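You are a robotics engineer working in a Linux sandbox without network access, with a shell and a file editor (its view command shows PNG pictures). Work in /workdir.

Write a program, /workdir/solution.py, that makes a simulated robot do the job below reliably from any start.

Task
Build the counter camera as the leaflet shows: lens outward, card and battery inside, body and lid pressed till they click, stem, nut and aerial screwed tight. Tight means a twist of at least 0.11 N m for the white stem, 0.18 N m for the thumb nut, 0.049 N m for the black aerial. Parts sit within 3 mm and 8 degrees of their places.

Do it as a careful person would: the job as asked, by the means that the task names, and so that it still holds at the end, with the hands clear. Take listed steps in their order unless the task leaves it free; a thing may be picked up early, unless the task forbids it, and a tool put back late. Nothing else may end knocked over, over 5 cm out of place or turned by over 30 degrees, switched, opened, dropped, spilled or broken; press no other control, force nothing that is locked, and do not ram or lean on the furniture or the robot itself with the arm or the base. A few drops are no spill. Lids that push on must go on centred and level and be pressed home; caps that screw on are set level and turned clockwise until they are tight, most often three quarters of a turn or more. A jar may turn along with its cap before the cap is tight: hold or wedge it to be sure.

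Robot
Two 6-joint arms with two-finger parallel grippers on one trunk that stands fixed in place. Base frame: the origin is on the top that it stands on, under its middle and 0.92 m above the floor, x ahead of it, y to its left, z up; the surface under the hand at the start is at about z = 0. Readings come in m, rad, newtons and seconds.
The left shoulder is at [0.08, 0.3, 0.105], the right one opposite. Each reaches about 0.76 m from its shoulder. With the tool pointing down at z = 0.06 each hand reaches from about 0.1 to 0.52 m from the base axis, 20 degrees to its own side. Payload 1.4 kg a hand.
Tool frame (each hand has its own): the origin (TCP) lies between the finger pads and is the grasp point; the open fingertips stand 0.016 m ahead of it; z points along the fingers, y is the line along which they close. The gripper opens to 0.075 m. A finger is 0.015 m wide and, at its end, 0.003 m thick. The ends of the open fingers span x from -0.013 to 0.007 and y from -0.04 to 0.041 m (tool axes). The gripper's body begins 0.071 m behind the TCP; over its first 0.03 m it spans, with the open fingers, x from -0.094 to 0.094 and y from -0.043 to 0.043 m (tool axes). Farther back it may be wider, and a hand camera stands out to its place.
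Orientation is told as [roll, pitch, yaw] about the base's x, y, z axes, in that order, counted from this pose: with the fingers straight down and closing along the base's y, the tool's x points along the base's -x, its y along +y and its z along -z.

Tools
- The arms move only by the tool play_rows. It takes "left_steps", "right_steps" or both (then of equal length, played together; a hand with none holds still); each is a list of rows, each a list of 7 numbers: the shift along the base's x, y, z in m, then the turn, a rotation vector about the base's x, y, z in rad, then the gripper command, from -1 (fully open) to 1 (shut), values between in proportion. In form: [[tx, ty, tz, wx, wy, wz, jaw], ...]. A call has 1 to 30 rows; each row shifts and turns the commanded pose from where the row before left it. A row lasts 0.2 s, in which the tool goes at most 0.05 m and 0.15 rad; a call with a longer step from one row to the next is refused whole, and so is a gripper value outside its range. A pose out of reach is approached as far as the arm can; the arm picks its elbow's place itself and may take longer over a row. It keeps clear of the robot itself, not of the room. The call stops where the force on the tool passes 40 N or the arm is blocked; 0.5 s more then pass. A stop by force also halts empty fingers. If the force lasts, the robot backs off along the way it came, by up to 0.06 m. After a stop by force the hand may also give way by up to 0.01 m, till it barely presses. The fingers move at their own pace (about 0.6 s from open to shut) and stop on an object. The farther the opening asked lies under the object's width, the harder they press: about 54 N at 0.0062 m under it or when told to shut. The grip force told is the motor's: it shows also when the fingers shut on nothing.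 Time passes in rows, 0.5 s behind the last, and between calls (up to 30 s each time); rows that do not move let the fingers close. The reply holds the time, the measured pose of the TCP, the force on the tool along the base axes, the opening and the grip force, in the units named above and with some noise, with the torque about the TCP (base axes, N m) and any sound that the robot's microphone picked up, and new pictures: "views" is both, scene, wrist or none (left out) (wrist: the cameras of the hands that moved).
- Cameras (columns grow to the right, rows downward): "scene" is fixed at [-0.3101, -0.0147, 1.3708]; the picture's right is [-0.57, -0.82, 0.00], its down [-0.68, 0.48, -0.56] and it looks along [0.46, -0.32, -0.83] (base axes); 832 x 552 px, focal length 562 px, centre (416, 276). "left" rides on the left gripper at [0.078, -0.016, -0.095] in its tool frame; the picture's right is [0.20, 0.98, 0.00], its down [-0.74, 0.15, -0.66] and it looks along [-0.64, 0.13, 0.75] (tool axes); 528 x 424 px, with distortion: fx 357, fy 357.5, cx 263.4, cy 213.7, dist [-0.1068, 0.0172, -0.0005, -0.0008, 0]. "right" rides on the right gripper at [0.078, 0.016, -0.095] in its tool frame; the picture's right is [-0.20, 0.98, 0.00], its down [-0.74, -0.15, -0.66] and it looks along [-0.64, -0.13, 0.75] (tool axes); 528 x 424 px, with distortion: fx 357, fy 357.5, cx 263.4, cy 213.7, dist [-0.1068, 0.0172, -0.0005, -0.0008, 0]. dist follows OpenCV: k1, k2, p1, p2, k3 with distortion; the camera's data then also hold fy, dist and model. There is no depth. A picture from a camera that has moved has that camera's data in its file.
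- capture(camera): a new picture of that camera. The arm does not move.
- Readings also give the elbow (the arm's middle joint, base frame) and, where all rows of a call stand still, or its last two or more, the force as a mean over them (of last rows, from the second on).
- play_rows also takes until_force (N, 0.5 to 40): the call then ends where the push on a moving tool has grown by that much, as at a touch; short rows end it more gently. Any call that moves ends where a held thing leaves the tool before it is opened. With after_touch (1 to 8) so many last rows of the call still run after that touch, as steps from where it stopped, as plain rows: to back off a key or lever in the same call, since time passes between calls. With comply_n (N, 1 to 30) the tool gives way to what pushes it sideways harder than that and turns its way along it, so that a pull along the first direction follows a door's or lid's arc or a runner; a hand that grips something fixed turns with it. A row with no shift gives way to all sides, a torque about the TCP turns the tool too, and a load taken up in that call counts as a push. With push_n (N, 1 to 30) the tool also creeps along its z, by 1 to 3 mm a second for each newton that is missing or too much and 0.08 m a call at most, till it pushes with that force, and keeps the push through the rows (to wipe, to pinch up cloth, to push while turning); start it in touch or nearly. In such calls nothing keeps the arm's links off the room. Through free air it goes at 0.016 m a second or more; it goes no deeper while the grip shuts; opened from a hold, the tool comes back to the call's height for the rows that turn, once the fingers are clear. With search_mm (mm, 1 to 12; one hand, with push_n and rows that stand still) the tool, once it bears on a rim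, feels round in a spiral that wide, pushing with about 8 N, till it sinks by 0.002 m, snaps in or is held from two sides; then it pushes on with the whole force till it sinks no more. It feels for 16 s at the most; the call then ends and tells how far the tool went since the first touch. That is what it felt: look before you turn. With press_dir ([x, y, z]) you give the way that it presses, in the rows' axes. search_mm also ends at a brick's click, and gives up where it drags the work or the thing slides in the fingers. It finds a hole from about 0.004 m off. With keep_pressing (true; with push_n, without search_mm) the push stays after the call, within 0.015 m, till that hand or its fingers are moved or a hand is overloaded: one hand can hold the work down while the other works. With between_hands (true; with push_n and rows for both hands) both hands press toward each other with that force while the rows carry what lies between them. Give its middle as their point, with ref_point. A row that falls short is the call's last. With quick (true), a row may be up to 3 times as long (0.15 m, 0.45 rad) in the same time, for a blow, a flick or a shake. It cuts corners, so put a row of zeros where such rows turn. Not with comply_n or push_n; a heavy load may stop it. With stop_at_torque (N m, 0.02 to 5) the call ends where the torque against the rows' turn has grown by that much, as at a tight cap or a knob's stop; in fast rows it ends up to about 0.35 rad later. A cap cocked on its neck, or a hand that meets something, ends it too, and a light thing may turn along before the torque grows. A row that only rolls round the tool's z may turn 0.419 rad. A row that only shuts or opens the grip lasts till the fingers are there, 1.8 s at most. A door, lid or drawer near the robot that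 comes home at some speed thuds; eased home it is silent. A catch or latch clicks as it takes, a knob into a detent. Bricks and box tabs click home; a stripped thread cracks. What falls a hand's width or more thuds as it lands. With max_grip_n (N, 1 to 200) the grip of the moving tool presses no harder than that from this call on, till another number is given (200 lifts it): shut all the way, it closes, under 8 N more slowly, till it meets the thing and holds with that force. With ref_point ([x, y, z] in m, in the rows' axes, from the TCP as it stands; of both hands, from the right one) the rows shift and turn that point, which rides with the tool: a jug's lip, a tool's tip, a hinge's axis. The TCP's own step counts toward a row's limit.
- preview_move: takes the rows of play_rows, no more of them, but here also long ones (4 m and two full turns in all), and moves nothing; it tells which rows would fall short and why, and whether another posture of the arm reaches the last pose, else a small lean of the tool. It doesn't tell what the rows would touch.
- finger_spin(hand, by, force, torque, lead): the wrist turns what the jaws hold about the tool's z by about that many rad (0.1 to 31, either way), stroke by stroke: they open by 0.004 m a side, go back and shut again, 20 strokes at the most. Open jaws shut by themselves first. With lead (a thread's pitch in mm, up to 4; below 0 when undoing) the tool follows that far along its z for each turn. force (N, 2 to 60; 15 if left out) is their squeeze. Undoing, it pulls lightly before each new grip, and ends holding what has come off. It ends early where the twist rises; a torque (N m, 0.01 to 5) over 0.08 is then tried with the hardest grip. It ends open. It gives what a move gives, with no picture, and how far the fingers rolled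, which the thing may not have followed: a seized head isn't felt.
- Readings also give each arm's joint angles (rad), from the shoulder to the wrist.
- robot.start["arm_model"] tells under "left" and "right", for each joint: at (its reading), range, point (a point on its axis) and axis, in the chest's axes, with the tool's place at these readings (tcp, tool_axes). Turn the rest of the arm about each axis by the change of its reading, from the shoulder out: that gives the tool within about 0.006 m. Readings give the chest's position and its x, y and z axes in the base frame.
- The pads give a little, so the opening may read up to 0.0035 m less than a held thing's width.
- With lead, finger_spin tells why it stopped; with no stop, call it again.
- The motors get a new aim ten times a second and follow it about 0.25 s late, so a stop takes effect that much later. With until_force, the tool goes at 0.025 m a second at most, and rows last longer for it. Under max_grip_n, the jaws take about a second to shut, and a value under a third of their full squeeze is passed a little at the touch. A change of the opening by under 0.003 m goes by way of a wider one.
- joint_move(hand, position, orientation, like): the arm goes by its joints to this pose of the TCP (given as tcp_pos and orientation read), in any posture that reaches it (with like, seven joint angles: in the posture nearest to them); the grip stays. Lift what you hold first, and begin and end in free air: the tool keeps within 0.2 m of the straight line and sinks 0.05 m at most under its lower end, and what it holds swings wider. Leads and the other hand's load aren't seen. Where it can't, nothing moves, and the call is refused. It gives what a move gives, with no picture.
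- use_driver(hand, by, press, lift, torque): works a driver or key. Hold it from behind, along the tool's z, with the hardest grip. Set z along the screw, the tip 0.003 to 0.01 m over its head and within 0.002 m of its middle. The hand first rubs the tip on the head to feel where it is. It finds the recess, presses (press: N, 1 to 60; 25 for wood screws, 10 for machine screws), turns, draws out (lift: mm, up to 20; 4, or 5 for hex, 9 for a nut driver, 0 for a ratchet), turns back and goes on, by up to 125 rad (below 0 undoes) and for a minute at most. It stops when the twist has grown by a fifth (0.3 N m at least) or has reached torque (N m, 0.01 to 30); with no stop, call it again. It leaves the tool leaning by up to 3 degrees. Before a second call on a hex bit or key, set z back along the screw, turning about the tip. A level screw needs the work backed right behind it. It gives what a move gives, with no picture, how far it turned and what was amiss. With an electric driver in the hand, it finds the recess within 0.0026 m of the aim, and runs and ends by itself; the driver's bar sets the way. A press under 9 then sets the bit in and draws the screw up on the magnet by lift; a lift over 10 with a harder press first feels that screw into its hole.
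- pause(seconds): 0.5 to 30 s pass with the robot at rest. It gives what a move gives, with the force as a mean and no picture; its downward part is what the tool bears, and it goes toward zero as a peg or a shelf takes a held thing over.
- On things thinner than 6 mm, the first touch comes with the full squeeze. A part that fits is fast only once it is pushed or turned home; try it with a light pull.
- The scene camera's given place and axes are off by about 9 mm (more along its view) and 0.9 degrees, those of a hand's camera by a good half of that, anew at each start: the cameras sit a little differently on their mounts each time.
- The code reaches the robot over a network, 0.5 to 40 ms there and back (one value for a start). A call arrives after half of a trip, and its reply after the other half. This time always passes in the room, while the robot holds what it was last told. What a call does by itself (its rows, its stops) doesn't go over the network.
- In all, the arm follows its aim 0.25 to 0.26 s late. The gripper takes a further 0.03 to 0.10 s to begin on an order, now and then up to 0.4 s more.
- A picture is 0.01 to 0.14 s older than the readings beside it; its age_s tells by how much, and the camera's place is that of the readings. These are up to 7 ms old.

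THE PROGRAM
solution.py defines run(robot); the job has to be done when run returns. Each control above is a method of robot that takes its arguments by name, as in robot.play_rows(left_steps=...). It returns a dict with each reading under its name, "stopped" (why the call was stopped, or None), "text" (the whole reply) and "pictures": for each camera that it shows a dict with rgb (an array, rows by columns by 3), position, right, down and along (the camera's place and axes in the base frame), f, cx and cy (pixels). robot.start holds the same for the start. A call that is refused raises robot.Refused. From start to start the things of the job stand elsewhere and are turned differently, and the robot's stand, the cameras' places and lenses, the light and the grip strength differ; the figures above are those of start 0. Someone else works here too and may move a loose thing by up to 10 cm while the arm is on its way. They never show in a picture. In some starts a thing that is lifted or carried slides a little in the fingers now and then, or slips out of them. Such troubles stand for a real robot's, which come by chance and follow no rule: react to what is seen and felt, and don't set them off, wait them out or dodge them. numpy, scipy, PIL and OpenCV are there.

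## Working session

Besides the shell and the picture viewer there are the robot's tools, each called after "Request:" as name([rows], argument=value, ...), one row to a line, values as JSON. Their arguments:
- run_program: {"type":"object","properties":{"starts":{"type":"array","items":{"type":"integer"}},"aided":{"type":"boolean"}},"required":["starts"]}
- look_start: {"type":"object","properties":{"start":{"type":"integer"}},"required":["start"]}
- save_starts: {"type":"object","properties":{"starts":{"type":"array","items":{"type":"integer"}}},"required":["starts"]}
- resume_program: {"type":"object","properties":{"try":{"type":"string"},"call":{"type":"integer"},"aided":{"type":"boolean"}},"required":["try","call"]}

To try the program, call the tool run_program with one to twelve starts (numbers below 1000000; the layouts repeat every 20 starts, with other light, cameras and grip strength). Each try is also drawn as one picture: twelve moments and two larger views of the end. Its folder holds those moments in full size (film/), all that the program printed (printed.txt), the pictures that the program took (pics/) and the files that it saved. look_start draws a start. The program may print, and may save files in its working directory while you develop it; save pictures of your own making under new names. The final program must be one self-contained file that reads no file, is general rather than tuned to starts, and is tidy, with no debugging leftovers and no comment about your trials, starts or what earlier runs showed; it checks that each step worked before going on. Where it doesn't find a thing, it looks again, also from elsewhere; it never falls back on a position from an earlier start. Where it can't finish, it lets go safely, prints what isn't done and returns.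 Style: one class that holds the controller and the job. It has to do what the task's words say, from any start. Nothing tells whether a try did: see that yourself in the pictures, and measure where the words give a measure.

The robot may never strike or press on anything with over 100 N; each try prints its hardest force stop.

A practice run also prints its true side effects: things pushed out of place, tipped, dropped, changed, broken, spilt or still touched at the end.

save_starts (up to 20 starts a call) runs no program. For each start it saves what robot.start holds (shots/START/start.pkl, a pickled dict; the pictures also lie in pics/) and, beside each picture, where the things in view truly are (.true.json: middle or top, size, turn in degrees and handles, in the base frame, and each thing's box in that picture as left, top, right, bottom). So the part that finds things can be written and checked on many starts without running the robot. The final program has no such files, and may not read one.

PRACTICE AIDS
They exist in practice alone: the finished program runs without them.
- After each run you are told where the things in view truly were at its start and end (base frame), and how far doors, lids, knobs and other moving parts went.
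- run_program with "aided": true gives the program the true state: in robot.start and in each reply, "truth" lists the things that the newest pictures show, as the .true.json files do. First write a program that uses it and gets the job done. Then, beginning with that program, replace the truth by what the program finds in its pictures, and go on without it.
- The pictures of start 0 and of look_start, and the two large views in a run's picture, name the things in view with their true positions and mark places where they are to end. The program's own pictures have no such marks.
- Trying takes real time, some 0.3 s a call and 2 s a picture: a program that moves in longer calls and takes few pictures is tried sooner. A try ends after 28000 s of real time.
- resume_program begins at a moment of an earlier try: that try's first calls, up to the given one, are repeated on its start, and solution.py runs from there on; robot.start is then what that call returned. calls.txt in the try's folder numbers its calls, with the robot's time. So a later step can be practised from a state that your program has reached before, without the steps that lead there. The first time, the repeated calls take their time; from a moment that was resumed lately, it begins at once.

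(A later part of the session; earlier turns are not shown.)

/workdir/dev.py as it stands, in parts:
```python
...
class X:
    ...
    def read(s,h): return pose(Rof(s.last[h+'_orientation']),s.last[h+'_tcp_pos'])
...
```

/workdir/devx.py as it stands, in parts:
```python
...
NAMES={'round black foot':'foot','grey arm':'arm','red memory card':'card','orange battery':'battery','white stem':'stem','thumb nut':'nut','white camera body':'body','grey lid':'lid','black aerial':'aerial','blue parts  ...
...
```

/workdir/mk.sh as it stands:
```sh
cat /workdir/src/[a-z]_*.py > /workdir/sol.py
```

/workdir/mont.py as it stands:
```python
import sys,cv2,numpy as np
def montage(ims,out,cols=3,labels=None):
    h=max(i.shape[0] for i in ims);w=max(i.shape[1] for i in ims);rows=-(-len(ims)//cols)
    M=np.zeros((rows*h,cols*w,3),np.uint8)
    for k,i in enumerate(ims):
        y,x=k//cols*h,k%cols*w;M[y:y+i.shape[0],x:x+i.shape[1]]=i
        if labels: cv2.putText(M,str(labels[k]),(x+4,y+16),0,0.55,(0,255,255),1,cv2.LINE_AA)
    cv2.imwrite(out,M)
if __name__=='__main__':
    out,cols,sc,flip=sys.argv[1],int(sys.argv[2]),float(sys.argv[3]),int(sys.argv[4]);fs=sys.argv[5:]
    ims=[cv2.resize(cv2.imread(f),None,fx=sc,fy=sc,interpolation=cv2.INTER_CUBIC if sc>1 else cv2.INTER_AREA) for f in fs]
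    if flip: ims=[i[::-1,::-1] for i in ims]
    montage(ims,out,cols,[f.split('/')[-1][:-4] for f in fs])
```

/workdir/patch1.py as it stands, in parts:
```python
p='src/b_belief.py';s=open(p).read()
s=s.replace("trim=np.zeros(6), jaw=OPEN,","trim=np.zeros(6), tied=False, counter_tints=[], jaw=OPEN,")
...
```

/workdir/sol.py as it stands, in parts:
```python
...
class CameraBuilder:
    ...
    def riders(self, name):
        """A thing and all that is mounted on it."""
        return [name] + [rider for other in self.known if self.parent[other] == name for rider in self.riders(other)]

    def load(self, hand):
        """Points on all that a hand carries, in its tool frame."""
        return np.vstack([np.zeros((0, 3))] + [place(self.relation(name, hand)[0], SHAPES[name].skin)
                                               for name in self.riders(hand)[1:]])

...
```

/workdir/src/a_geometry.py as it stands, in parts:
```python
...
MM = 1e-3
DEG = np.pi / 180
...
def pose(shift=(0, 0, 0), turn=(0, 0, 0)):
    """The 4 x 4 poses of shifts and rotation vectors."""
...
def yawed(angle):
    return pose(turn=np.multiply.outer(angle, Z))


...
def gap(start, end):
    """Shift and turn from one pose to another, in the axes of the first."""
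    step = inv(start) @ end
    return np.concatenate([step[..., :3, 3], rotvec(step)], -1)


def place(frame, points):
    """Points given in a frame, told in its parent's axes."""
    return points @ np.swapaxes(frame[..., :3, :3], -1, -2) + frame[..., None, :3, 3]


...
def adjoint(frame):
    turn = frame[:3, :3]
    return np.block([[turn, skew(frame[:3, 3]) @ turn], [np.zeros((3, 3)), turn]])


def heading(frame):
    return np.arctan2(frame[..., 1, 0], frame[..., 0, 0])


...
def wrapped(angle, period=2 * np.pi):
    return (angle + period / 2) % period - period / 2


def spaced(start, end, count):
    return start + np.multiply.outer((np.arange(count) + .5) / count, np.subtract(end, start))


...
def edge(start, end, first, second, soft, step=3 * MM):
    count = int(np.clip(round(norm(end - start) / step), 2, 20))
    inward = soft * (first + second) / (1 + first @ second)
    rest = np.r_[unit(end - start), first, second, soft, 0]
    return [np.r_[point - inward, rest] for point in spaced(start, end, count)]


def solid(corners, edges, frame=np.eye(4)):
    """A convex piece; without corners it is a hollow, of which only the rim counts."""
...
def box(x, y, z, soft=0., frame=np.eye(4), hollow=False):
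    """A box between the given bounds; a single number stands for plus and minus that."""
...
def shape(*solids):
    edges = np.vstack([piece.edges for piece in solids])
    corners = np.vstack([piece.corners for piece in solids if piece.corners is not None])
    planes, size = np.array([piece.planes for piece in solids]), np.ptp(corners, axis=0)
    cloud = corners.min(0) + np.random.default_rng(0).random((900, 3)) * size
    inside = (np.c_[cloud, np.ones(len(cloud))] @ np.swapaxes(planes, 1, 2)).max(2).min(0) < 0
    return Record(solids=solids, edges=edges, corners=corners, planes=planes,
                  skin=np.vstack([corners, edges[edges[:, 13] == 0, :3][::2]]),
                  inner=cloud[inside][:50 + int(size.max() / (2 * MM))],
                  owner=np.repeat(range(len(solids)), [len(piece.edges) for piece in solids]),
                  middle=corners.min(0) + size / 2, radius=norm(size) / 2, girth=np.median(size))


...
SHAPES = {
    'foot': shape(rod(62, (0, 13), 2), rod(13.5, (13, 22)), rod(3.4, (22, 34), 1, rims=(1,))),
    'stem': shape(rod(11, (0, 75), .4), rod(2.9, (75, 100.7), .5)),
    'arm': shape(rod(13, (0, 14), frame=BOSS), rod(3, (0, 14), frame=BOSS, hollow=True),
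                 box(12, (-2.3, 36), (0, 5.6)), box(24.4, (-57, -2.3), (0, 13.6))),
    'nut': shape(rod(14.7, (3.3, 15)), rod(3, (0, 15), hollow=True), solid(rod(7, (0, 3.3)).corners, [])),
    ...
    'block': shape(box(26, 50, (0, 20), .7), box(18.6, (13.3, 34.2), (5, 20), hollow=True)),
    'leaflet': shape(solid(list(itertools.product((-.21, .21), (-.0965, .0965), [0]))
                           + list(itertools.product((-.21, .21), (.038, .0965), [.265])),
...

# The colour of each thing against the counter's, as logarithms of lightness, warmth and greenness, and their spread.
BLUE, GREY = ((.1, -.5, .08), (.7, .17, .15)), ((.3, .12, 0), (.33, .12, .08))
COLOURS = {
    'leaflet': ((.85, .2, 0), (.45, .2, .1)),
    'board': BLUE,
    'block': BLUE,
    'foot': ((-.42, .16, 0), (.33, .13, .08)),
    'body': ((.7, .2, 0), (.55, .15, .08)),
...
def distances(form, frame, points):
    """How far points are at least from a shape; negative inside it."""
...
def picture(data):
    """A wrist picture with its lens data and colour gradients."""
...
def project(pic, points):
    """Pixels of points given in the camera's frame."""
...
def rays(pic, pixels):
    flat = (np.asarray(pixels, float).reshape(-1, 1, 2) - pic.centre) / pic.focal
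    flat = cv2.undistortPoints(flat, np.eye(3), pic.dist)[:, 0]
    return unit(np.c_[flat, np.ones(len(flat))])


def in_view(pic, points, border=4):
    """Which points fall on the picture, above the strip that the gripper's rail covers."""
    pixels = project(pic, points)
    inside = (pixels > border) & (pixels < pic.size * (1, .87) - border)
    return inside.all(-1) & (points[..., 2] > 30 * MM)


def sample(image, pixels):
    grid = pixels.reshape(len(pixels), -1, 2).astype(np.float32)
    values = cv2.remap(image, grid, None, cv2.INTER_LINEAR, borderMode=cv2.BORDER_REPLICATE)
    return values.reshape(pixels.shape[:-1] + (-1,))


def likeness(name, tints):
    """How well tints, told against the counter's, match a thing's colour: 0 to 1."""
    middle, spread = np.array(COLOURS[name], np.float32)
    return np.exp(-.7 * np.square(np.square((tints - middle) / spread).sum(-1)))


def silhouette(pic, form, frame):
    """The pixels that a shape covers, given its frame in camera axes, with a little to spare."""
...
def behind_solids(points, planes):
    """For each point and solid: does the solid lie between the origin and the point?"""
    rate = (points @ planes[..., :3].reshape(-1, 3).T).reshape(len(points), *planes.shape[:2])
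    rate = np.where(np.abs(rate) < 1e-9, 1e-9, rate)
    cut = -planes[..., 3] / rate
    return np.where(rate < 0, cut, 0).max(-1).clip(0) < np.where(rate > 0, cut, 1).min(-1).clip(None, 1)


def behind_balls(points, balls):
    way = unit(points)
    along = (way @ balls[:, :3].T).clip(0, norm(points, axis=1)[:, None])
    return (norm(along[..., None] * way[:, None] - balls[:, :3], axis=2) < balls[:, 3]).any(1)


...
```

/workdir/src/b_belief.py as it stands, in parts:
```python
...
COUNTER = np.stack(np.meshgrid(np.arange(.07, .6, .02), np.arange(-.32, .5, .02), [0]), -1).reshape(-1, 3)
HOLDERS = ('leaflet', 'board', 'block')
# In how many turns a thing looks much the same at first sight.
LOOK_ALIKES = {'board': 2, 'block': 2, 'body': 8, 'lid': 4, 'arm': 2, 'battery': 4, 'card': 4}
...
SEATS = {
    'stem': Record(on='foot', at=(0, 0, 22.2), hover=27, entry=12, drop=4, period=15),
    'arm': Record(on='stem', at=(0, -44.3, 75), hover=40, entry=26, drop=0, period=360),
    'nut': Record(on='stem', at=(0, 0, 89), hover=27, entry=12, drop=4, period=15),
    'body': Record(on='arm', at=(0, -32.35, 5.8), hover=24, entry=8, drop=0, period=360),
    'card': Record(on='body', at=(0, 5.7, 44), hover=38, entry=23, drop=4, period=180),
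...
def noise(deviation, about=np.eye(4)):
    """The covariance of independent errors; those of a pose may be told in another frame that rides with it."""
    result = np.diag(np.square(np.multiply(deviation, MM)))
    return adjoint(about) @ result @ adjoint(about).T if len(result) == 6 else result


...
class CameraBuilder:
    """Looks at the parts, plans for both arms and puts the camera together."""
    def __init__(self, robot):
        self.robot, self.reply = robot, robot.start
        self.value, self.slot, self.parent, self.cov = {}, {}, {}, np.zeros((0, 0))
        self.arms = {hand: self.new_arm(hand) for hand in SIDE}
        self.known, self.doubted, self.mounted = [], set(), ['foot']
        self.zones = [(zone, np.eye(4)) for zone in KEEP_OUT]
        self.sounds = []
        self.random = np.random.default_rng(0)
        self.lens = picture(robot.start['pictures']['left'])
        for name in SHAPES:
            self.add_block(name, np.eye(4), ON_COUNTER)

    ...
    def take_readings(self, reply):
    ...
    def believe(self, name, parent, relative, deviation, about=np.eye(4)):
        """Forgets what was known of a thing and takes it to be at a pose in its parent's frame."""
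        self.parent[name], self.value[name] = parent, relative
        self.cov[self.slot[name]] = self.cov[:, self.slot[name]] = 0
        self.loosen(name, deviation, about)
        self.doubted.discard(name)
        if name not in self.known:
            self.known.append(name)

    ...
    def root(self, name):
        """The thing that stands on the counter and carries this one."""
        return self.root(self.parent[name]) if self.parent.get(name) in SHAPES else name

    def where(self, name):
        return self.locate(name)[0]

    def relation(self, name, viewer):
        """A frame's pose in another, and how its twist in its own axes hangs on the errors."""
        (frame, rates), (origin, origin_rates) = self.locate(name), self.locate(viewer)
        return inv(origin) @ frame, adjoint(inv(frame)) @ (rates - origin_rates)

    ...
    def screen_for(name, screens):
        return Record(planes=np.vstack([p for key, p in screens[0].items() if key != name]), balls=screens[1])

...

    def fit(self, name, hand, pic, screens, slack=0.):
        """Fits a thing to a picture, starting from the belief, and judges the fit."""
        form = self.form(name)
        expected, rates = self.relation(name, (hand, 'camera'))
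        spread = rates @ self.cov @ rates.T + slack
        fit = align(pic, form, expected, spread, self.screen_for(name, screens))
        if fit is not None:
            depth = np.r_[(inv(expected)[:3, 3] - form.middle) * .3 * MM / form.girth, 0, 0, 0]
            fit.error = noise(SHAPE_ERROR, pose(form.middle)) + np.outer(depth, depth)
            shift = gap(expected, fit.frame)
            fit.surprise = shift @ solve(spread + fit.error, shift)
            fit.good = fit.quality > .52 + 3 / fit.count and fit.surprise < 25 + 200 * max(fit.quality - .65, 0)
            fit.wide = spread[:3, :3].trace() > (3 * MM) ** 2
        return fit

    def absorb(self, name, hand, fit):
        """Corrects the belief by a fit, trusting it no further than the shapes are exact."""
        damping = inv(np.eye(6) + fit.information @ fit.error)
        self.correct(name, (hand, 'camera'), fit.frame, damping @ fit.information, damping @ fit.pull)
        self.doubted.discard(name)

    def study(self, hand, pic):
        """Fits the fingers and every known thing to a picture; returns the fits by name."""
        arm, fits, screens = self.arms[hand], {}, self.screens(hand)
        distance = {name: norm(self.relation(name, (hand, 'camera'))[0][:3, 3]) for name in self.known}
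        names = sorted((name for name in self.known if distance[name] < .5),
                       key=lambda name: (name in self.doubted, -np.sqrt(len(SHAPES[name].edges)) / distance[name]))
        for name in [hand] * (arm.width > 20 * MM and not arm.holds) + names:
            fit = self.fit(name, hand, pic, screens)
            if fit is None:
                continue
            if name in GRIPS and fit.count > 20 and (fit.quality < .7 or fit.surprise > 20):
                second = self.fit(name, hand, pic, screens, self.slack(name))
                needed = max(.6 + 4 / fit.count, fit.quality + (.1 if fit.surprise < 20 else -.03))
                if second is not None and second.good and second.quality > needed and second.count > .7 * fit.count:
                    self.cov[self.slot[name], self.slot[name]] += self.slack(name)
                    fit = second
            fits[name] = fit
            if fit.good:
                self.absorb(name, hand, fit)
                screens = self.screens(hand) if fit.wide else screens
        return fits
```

View /workdir/v/a.png

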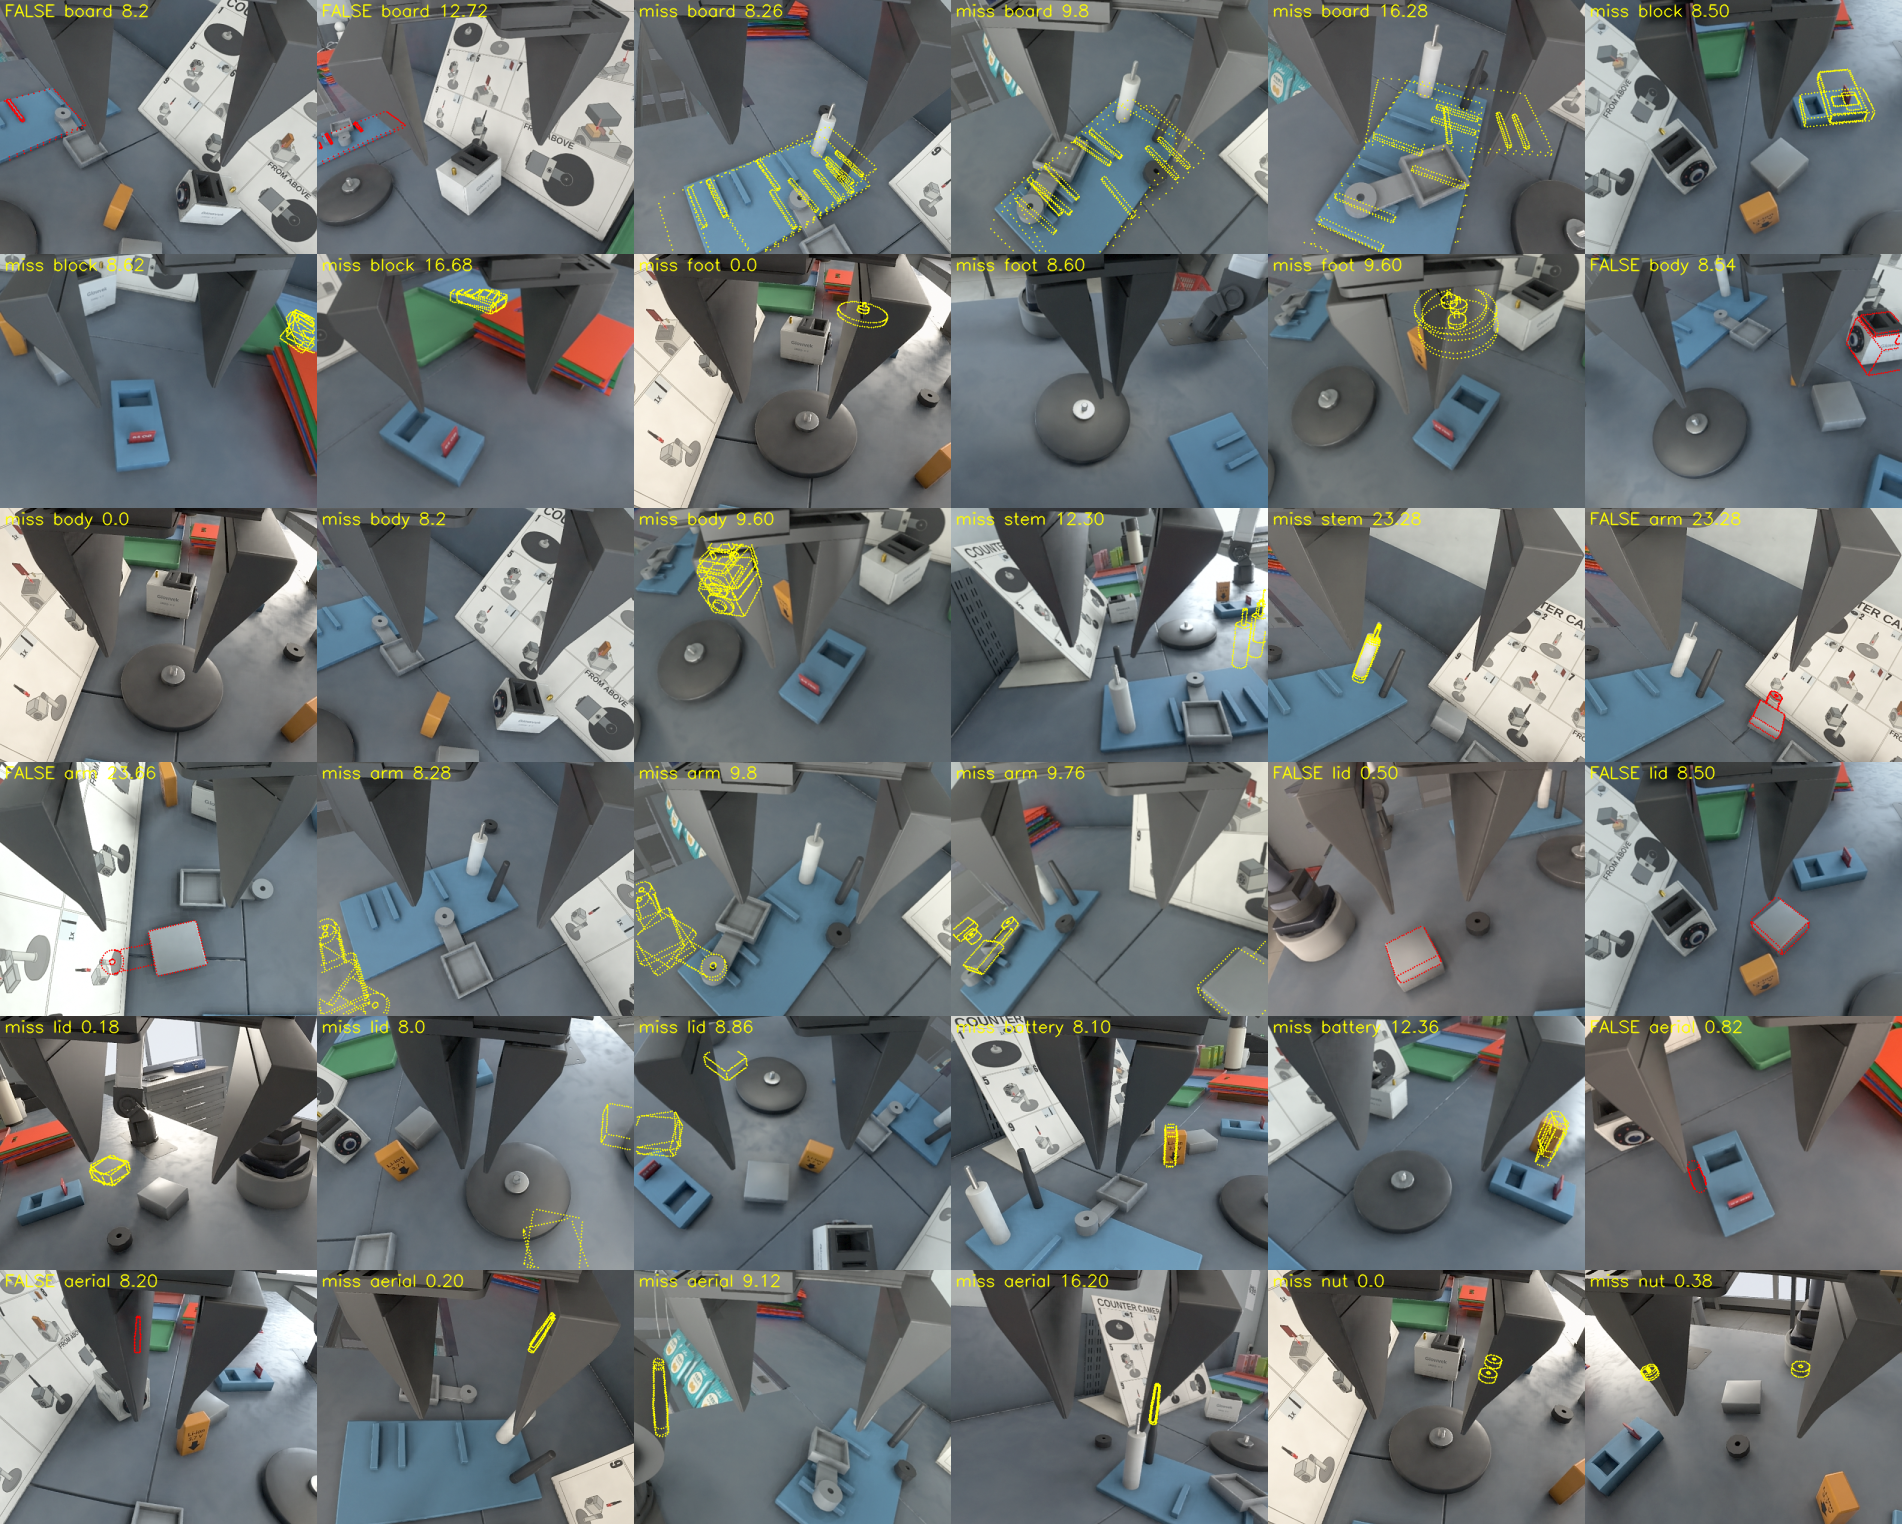

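```bash
cd /workdir; export OMP_NUM_THREADS=1; cat > src/b_find.py <<'E'

    # ------------------------------------------------------------ finding

    def is_lost(self, name):
        return self.trust.get(self.root(name), 1) <= 0

    def balance(self, hand, pic, screens):
        """Tells a picture's tints against those of the bare counter."""
        bare = self.unhidden(pic, place(inv(self.where((hand, 'camera'))), COUNTER), screens)
        samples = self.arms[hand].counter_tints
        if len(bare) > 25:
            samples.append(np.median(sample(pic.tints, project(pic, bare)), axis=0))
        pic.tints -= np.median(samples[-1 if len(bare) > 80 else -5:] or pic.tints.reshape(-1, 3), axis=0)

    def unhidden(self, pic, points, screens, name=None):
        points, screen = points[in_view(pic, points)], self.screen_for(name, screens)
        return points[~behind_solids(points, screen.planes).any(1) & ~behind_balls(points, screen.balls)]

    def colour_check(self, name, pic, frame, screens):
        """What share of a thing would show at a pose in camera axes, and how much of that has its colour."""
        points = self.unhidden(pic, place(frame, SHAPES[name].inner), screens, name)
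        match = likeness(name, sample(pic.tints, project(pic, points))).mean() if len(points) else 0
        return len(points) / len(SHAPES[name].inner), match

    def review(self, hand, pic, fits, screens):
        """Raises the trust in the places of things that a picture bears out, and lowers it for those it belies."""
        for name in self.known:
            group = [fits[rider] for rider in self.riders(name) if rider in fits]
            if self.parent[name] is None and any(fit.good for fit in group):
                self.trust[name] = min(max(self.trust[name], 0) + 1, 4)
            elif self.parent[name] is None and name in fits:
                shown, match = self.colour_check(name, pic, self.relation(name, (hand, 'camera'))[0], screens)
                if shown > .4 and (self.trust[name] < 2 or fits[name].quality < .45):
                    self.trust[name] -= 4 if match < .12 else 1

    def explained(self, hand, pic):
        """The pixels that show the fingers or a thing whose place is known."""
        back = inv(self.where((hand, 'camera')))
        mask = silhouette(pic, self.form(hand), back @ self.where(hand))
        mask[int(.87 * len(mask)):] = True
        for name in self.known:
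            if not self.is_lost(name):
                covered = silhouette(pic, SHAPES[name], back @ self.where(name))
                mask[covered] |= likeness(name, pic.tints[covered]) > .3
        return mask

    def may_stand(self, name, frames):
        """Which poses of a thing lie on a free part of the counter."""
        middles = place(frames, SHAPES[name].middle[None])[..., 0, :]
        free = (np.abs(middles[..., 1]) < .55) & (middles[..., 0] > .03) & (middles[..., 0] < .7)
        if name == 'leaflet':
            return free & (frames[..., 0, 1] > .9)
        for other in self.known:
            if other != 'board' and (name, other) != ('card', 'block') and not self.is_lost(other):
                free &= distances(SHAPES[other], self.where(other), middles) > 0
        return free

    def evidence(self, name, pic, explained):
        """For each pixel, how much it speaks for a thing: a patch of its colour, not much larger than it is."""
        match = likeness(name, pic.tints) * ~explained
        size = int(SHAPES[name].radius * pic.focal[0] / (150 * MM))
        match = cv2.morphologyEx(match, cv2.MORPH_CLOSE, np.ones((min(size // 5 + 1, 31),) * 2))
        around = cv2.blur(match, (2 * size, 2 * size), borderType=cv2.BORDER_CONSTANT) * (size < 200)
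        return np.where(explained, np.maximum(match - .3, 0), match - .3 - .8 * around)

    def guesses(self, name, hand, pic, explained):
        """A few poses on the counter at which a thing would cover a patch of its own colour."""
        form, camera, draw = SHAPES[name], self.where((hand, 'camera')), self.random
        evidence = self.evidence(name, pic, explained)
        pixels = np.argwhere(evidence > .1)[:, ::-1]
        if len(pixels) < 30:
            return []

        def score(frames):
            points = place(inv(camera) @ frames, form.inner).reshape(-1, len(form.inner), 3)
            values = sample(evidence, project(pic, points))[..., 0] * in_view(pic, points)
            return np.where(self.may_stand(name, frames), values.mean(1).reshape(frames.shape[:-2]), -1)

        count = 4000
        frames = yawed(draw.uniform(0, 2 * np.pi, count)) @ draw.choice(self.rests(name), count)
        anchors = place(frames, draw.choice(form.inner, (count, 1)))[:, 0]
        sight = rays(pic, draw.choice(pixels, count)) @ camera[:3, :3].T
        lengths = (anchors[:, 2] - camera[2, 3]) / np.minimum(sight[:, 2], -1e-6)
        frames[:, :3, 3] += camera[:3, 3] + sight * lengths[:, None] - anchors
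        frames = frames[(lengths > .08) & (lengths < .45) & self.may_stand(name, frames)][:1500]
        if not len(frames):
            return []
        frames, seeds = frames[np.argsort(-score(frames))], []
        while len(frames) and len(seeds) < 8:
            seeds.append(frames[0])
            middles = place(frames, form.middle[None])[:, 0]
            frames = frames[norm(middles - middles[0], axis=1) > .6 * form.girth]
        seeds = np.array(seeds)
        for scale in form.girth * np.array([.2, .15, .1, .06, .04, .02]):
            dx, dy, dz = draw.normal(size=(3, len(seeds), 40, 1)) * scale * (np.arange(40) > 0)[:, None]
            middles = place(seeds, form.middle[None])
            trials = pose(middles + dx * X + dy * Y, 1.5 * dz / form.radius * Z) @ pose(-middles) @ seeds[:, None]
            seeds = trials[np.arange(len(seeds)), score(trials).argmax(1)]
        scores, kept = score(seeds), []
        for k in np.argsort(-scores):
            if scores[k] > .04 and all(norm(gap(seeds[k], other)[:3]) > .4 * form.girth for other in kept):
                kept.append(seeds[k])
        return kept[:3]

    def rests(self, name):
        return [np.eye(4)]

    def suppose(self, name, hand, pic, screens, guess):
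        """Fits a thing to a picture in each of the turns in which it looks like a guess; returns the credible fits."""
        form, back = SHAPES[name], inv(self.where((hand, 'camera')))
        middle, fits = place(guess, form.middle[None])[0], []
        around = middle * (1, 1, 0) + yawed(spaced(0, 2 * np.pi, 24))[:, :3, 0] * (.7 * form.girth + 6 * MM)
        blue = likeness('board', sample(pic.tints, project(pic, place(back, around)))).mean()
        deviation = np.r_[(2 + 40 * form.radius,) * 2, .3, 2, 2, 150]
        if name in SEATS and name != 'body' and blue > .1:
            eye = inv(back)[:3, 3]
            guess = pose((eye - middle) * (8 * MM - min(guess[2, 3], 8 * MM)) / (eye - middle)[2]) @ guess
            middle, deviation[2:5] = place(guess, form.middle[None])[0], (4, *[150 if middle[2] < 15 * MM else 20] * 2)
        for turn in np.linspace(0, 2 * np.pi, LOOK_ALIKES.get(name, 1), endpoint=False):
            frame = pose(middle, turn * Z) @ pose(-middle) @ guess
            about = inv(frame) @ pose(middle)
            fit = self.fit(name, hand, pic, screens, noise(deviation, about), frame)
            if fit is not None:
                fit.shown, match = self.colour_check(name, pic, fit.frame, screens)
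                fit.merit = fit.quality - 5 / fit.count - .005 * fit.surprise
                fit.supposed, fit.deviation, fit.about = frame, np.r_[40, 40, deviation[2:5], 300], about
                fits += [fit] * bool(match > .25 and fit.good)
        return fits

    def adopt(self, name, hand, fit):
        self.believe(name, None, fit.supposed, fit.deviation, fit.about)
        self.absorb(name, hand, fit)
        self.trust[name] = 1

    def search(self, hand, pic, fits):
        """Searches a picture for the things whose places are not known, or whose turn it does not bear out."""
        explained = None
        for name in COLOURS:
            wrong = name in LOOK_ALIKES and name in fits and fits[name].quality < .8 and self.parent[name] is None
            if self.parent[name] is not None or not (self.is_lost(name) or wrong):
                continue
            planes, balls = self.screens(hand)
            screens = {key: value for key, value in planes.items() if not self.is_lost(key)}, balls
            if self.is_lost(name):
                explained = self.explained(hand, pic) if explained is None else explained
                guesses, needed = self.guesses(name, hand, pic, explained), .6
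            else:
                guesses, needed = [self.where(name)], max(fits[name].quality + .03, .6)
            found = [fit for guess in guesses for fit in self.suppose(name, hand, pic, screens, guess)]
            best = max(found, key=lambda fit: fit.merit, default=None)
            if best is not None and best.merit > needed and best.shown > LEAST_SHOWN.get(name, .75):
                self.adopt(name, hand, best)
                explained = None
E
python3 - <<'E'
p='src/b_belief.py';s=open(p).read()
s=s.replace("HOLDERS = ('leaflet', 'board', 'block')\n","# What share of a thing has to show for it to be recognised, where that is less than usual.\nLEAST_SHOWN = {'leaflet': .15, 'board': .55, 'card': .35}\n")
s=s.replace("self.known, self.doubted, self.mounted = [], set(), ['foot']","self.known, self.trust, self.mounted = [], dict.fromkeys(SHAPES, 0), ['foot']")
s=s.replace("        self.doubted.discard(name)\n","")
s=s.replace("key=lambda name: (name in self.doubted, ","key=lambda name: (self.trust[name] < 2, ")
s=s.replace('''    def fit(self, name, hand, pic, screens, slack=0.):
        """Fits a thing to a picture, starting from the belief, and judges the fit."""
        form = self.form(name)
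        expected, rates = self.relation(name, (hand, 'camera'))
''','''    def fit(self, name, hand, pic, screens, slack=0., frame=None):
        """Fits a thing to a picture, starting from the belief or from a supposed pose, and judges the fit."""
        form = self.form(name)
        expected, rates = self.relation(name if frame is None else None, (hand, 'camera'))
        if frame is not None:
            expected, rates = expected @ frame, adjoint(inv(frame)) @ rates
''')
s=s.replace('''                screens = self.screens(hand) if fit.wide else screens
        return fits''','''                screens = self.screens(hand) if fit.wide else screens
        self.balance(hand, pic, screens)
        self.review(hand, pic, fits, screens)
        return fits''')
open(p,'w').write(s)
p='src/a_geometry.py';s=open(p).read()
old=s[s.index("    'leaflet': shape(solid("):s.index("}\n\n# The colour")]
s=s.replace(old,'''    'leaflet': shape(box(210, (0, 297), (-2, 0), frame=pose(-96.5 * MM * Y, 63 * DEG * X)),
                     solid([(x, y, z) for x in (-.21, .21) for y, z in ((-.094, 0), (.0965, 0), (.03, .24))], [])),
''')
s=s.replace("count = int(np.clip(round(norm(end - start) / step), 2, 20))","count = int(np.clip(round(norm(end - start) / step), 2, 15 + 120 * norm(end - start)))")
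s=s.replace('''    cloud = corners.min(0) + np.random.default_rng(0).random((900, 3)) * size
    inside = (np.c_[cloud, np.ones(len(cloud))] @ np.swapaxes(planes, 1, 2)).max(2).min(0) < 0
''','''    cloud = corners.min(0) + np.random.default_rng(0).random((int(size.max() * 2e4), 3)) * size
    depth = -(np.c_[cloud, np.ones(len(cloud))] @ np.swapaxes(planes, 1, 2)).max(2)
    inside = np.abs(depth[0]) < 3 * MM if size.max() > .3 else depth.max(0) > 0
''')
open(p,'w').write(s)
E
sh mk.sh
cat > det.py <<'E'
"""replay random survey pictures through study+search"""
from tk import *
from devx import tpose as tp,NAMES as NM
from mont import montage
PER={'foot':1e-3,'stem':1e-3,'nut':1e-3,'aerial':1e-3,'lid':np.pi,'battery':np.pi,'card':np.pi}
ims=[];lab=[]
for s in map(int,sys.argv[2:]):
    L=pickle.load(open(f'runs/005_start{s}/log.pkl','rb'));T={NM[o['name']]:tp(o) for n,k,r in L for o in r.get('truth',[]) if o['name'] in NM}
    V=pickle.load(open(f'v/V{s}.pkl','rb'))[0];S=[];last=None
    for n,k,r in L[1:]:
        if 'left_tcp_pos' in r:last=r
        S+=[(last,h,d) for h,d in r['pictures'].items() if h!='scene']
    S=[x for x,w in zip(S,V) if w.C[2,3]>.21 and w.C[2,2]<-.55]
    for seed in range(int(sys.argv[1])):
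        rng=np.random.default_rng(seed);c=CameraBuilder(Record(start=L[0][2]));t=time.time();ev=[]
        def err(k):
            m=SHAPES[k].middle[None];return norm(place(c.where(k),m)-place(T[k],m))*1e3,abs(wrapped(heading(c.where(k))-heading(T[k]),PER.get(k,2*np.pi)))/DEG
        ad=c.adopt
        def adopt(k,h,f):
            ad(k,h,f);d,y=err(k);bad=d>45 or y>14;ev.append('%d:%s%s'%(i,k[:4],'(BAD d%d y%d m%.2f s%.2f)'%(d,y,f.merit,f.shown) if bad else ''))
            if bad:
                im=(255*(pic.rgb[...,::-1]/255.)**.7).astype(np.uint8)
                for u,v in f.seen.pixels:cv2.circle(im,(int(u),int(v)),1,(0,0,255),-1)
                ims.append(cv2.resize(im[::-1,::-1],None,fx=.6,fy=.6));lab.append('%d.%d %s'%(s,seed,k))
        c.adopt=adopt
        for i,j in enumerate(rng.permutation(len(S))[:30]):
            r,h,d=S[j];c.take_readings(r);pic=picture(d);c.search(h,pic,c.study(h,pic))
            if min(c.trust.values())>=2:break
        print(s,seed,'views',i+1,'t%.0f'%(time.time()-t),*ev,'| open',[k for k in c.trust if c.trust[k]<2],'wrong',['%s %d %d'%(k,*err(k)) for k in c.known if err(k)[0]>12 or err(k)[1]>6],flush=True)
if ims:montage(ims[:18],'v/d%s.png'%sys.argv[2],6,lab)
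E
time (python3 det.py 3 0 8 9 > /tmp/o1 & python3 det.py 3 12 16 23 >/tmp/o2; wait); cat /tmp/o1 /tmp/o2
```

```text
0 0 views 21 t33 0:leaf(BAD d49 y3 m0.81 s0.33) 0:boar 0:stem 0:aeri 1:bloc 1:nut 1:card 4:batt 5:arm 6:foot 12:boar 13:body 17:lid | open [] wrong ['leaflet 20 0', 'board 12 0', 'aerial 16 0', 'block 12 0', 'card 12 0', 'arm 12 0', 'body 12 0']
0 1 views 30 t37 0:bloc 0:body 0:nut 0:card 4:boar 4:foot 4:stem 5:batt 9:lid(BAD d391 y18 m0.73 s1.00) 9:aeri 13:leaf(BAD d134 y0 m0.68 s0.17) 22:boar | open ['arm', 'lid'] wrong ['lid 395 29', 'leaflet 134 0']
0 2 views 29 t41 0:nut 1:batt 2:bloc 3:card 4:lid 6:leaf 8:boar 8:foot 8:stem 12:aeri 15:body 23:boar 27:arm | open [] wrong []
8 0 views 14 t23 0:batt 0:aeri(BAD d256 y0 m0.66 s1.00) 2:bloc 2:card 3:boar 3:stem 3:arm 3:lid 4:nut 5:aeri 6:leaf 7:body 11:foot | open [] wrong []
8 1 views 15 t19 0:bloc 0:foot 1:arm 1:aeri 1:nut 2:leaf 2:body 3:card 4:boar 4:batt 5:stem 7:lid | open [] wrong []
8 2 views 30 t31 0:boar 0:stem 0:arm 0:lid 0:batt 0:aeri 1:bloc 1:card 3:leaf(BAD d196 y0 m0.67 s0.23) 4:foot 5:nut | open ['body'] wrong ['leaflet 205 0']
9 0 views 14 t18 0:lid 0:nut 1:bloc 1:body 1:batt 1:card 5:stem 6:leaf 6:boar 8:aeri 9:arm 11:foot | open [] wrong ['leaflet 42 0']
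9 1 views 10 t13 0:stem 0:arm 0:nut 1:bloc 1:batt 1:card 2:body 2:lid 5:leaf 5:foot 6:aeri 8:boar | open [] wrong ['leaflet 14 0']
9 2 views 30 t26 0:batt 0:card 1:bloc 3:foot 3:lid 4:body 5:stem 5:arm 5:aeri 5:nut 8:boar | open ['leaflet'] wrong []
12 0 views 17 t29 0:foot 1:lid 2:boar 2:stem 2:aeri 2:nut 3:arm 5:bloc 5:batt 5:card 14:leaf 14:body 15:boar | open [] wrong []
12 1 views 30 t46 0:nut 1:boar 1:foot 1:lid 1:aeri 2:stem 2:arm 6:bloc 11:batt 12:card 21:leaf(BAD d115 y0 m0.71 s0.33) 29:body | open ['body', 'leaflet'] wrong ['foot 12 0', 'lid 12 0', 'arm 12 0', 'block 12 0', 'battery 13 0', 'card 13 0', 'leaflet 115 0']
12 2 views 13 t18 0:nut 1:stem 1:arm 1:aeri 2:leaf 2:body 5:boar 5:bloc 5:foot 5:card 8:lid 8:batt | open [] wrong []
16 0 views 12 t17 0:foot 0:stem 0:arm 0:aeri 0:nut 1:bloc 2:boar 3:lid 4:leaf 5:body 6:bloc 6:card 8:bloc 10:batt | open [] wrong ['leaflet 23 2']
16 1 views 21 t26 0:bloc 0:foot 0:batt 1:stem 1:aeri 1:nut 2:card 3:leaf(BAD d161 y0 m0.84 s0.16) 4:boar 5:lid 6:arm 9:body | open [] wrong ['battery 12 0', 'card 12 0', 'leaflet 162 0', 'body 12 0']
16 2 views 11 t18 0:leaf 0:bloc 2:card 3:boar 3:foot 3:stem 3:arm 3:aeri 3:nut 4:body 6:lid 6:batt | open [] wrong ['leaflet 20 0']
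23 0 views 11 t15 0:leaf(BAD d121 y0 m0.85 s0.22) 0:arm(BAD d132 y163 m0.64 s0.87) 0:lid(BAD d71 y13 m0.77 s0.91) 1:nut 2:boar 2:stem 2:aeri 3:body 3:batt 9:bloc 9:foot 9:card | open [] wrong ['leaflet 139 2', 'arm 129 166', 'lid 89 16', 'nut 25 0', 'board 21 1', 'stem 28 0', 'aerial 23 0', 'body 16 2', 'battery 18 1', 'foot 15 0']
23 1 views 9 t9 0:boar 0:bloc 0:foot 0:card 1:leaf 1:body 1:lid 1:batt 2:arm 3:stem 3:aeri 3:nut | open [] wrong ['leaflet 13 0']
23 2 views 24 t27 0:lid(BAD d61 y12 m0.75 s0.96) 0:batt 1:bloc 1:body 1:card 2:aeri 4:stem 5:leaf 8:boar 8:foot 10:nut 22:arm(BAD d128 y166 m0.60 s0.76) | open [] wrong ['lid 80 14', 'arm 129 164']
real	4m1.911s
user	7m23.256s
sys	0m1.272s
```

```bash
cd /workdir; python3 -c "
import cv2,numpy as np
a,b=cv2.imread('v/d0.png'),cv2.imread('v/d12.png');cv2.imwrite('v/a.png',np.vstack([a,b]))"
```

```text
(no output)
```

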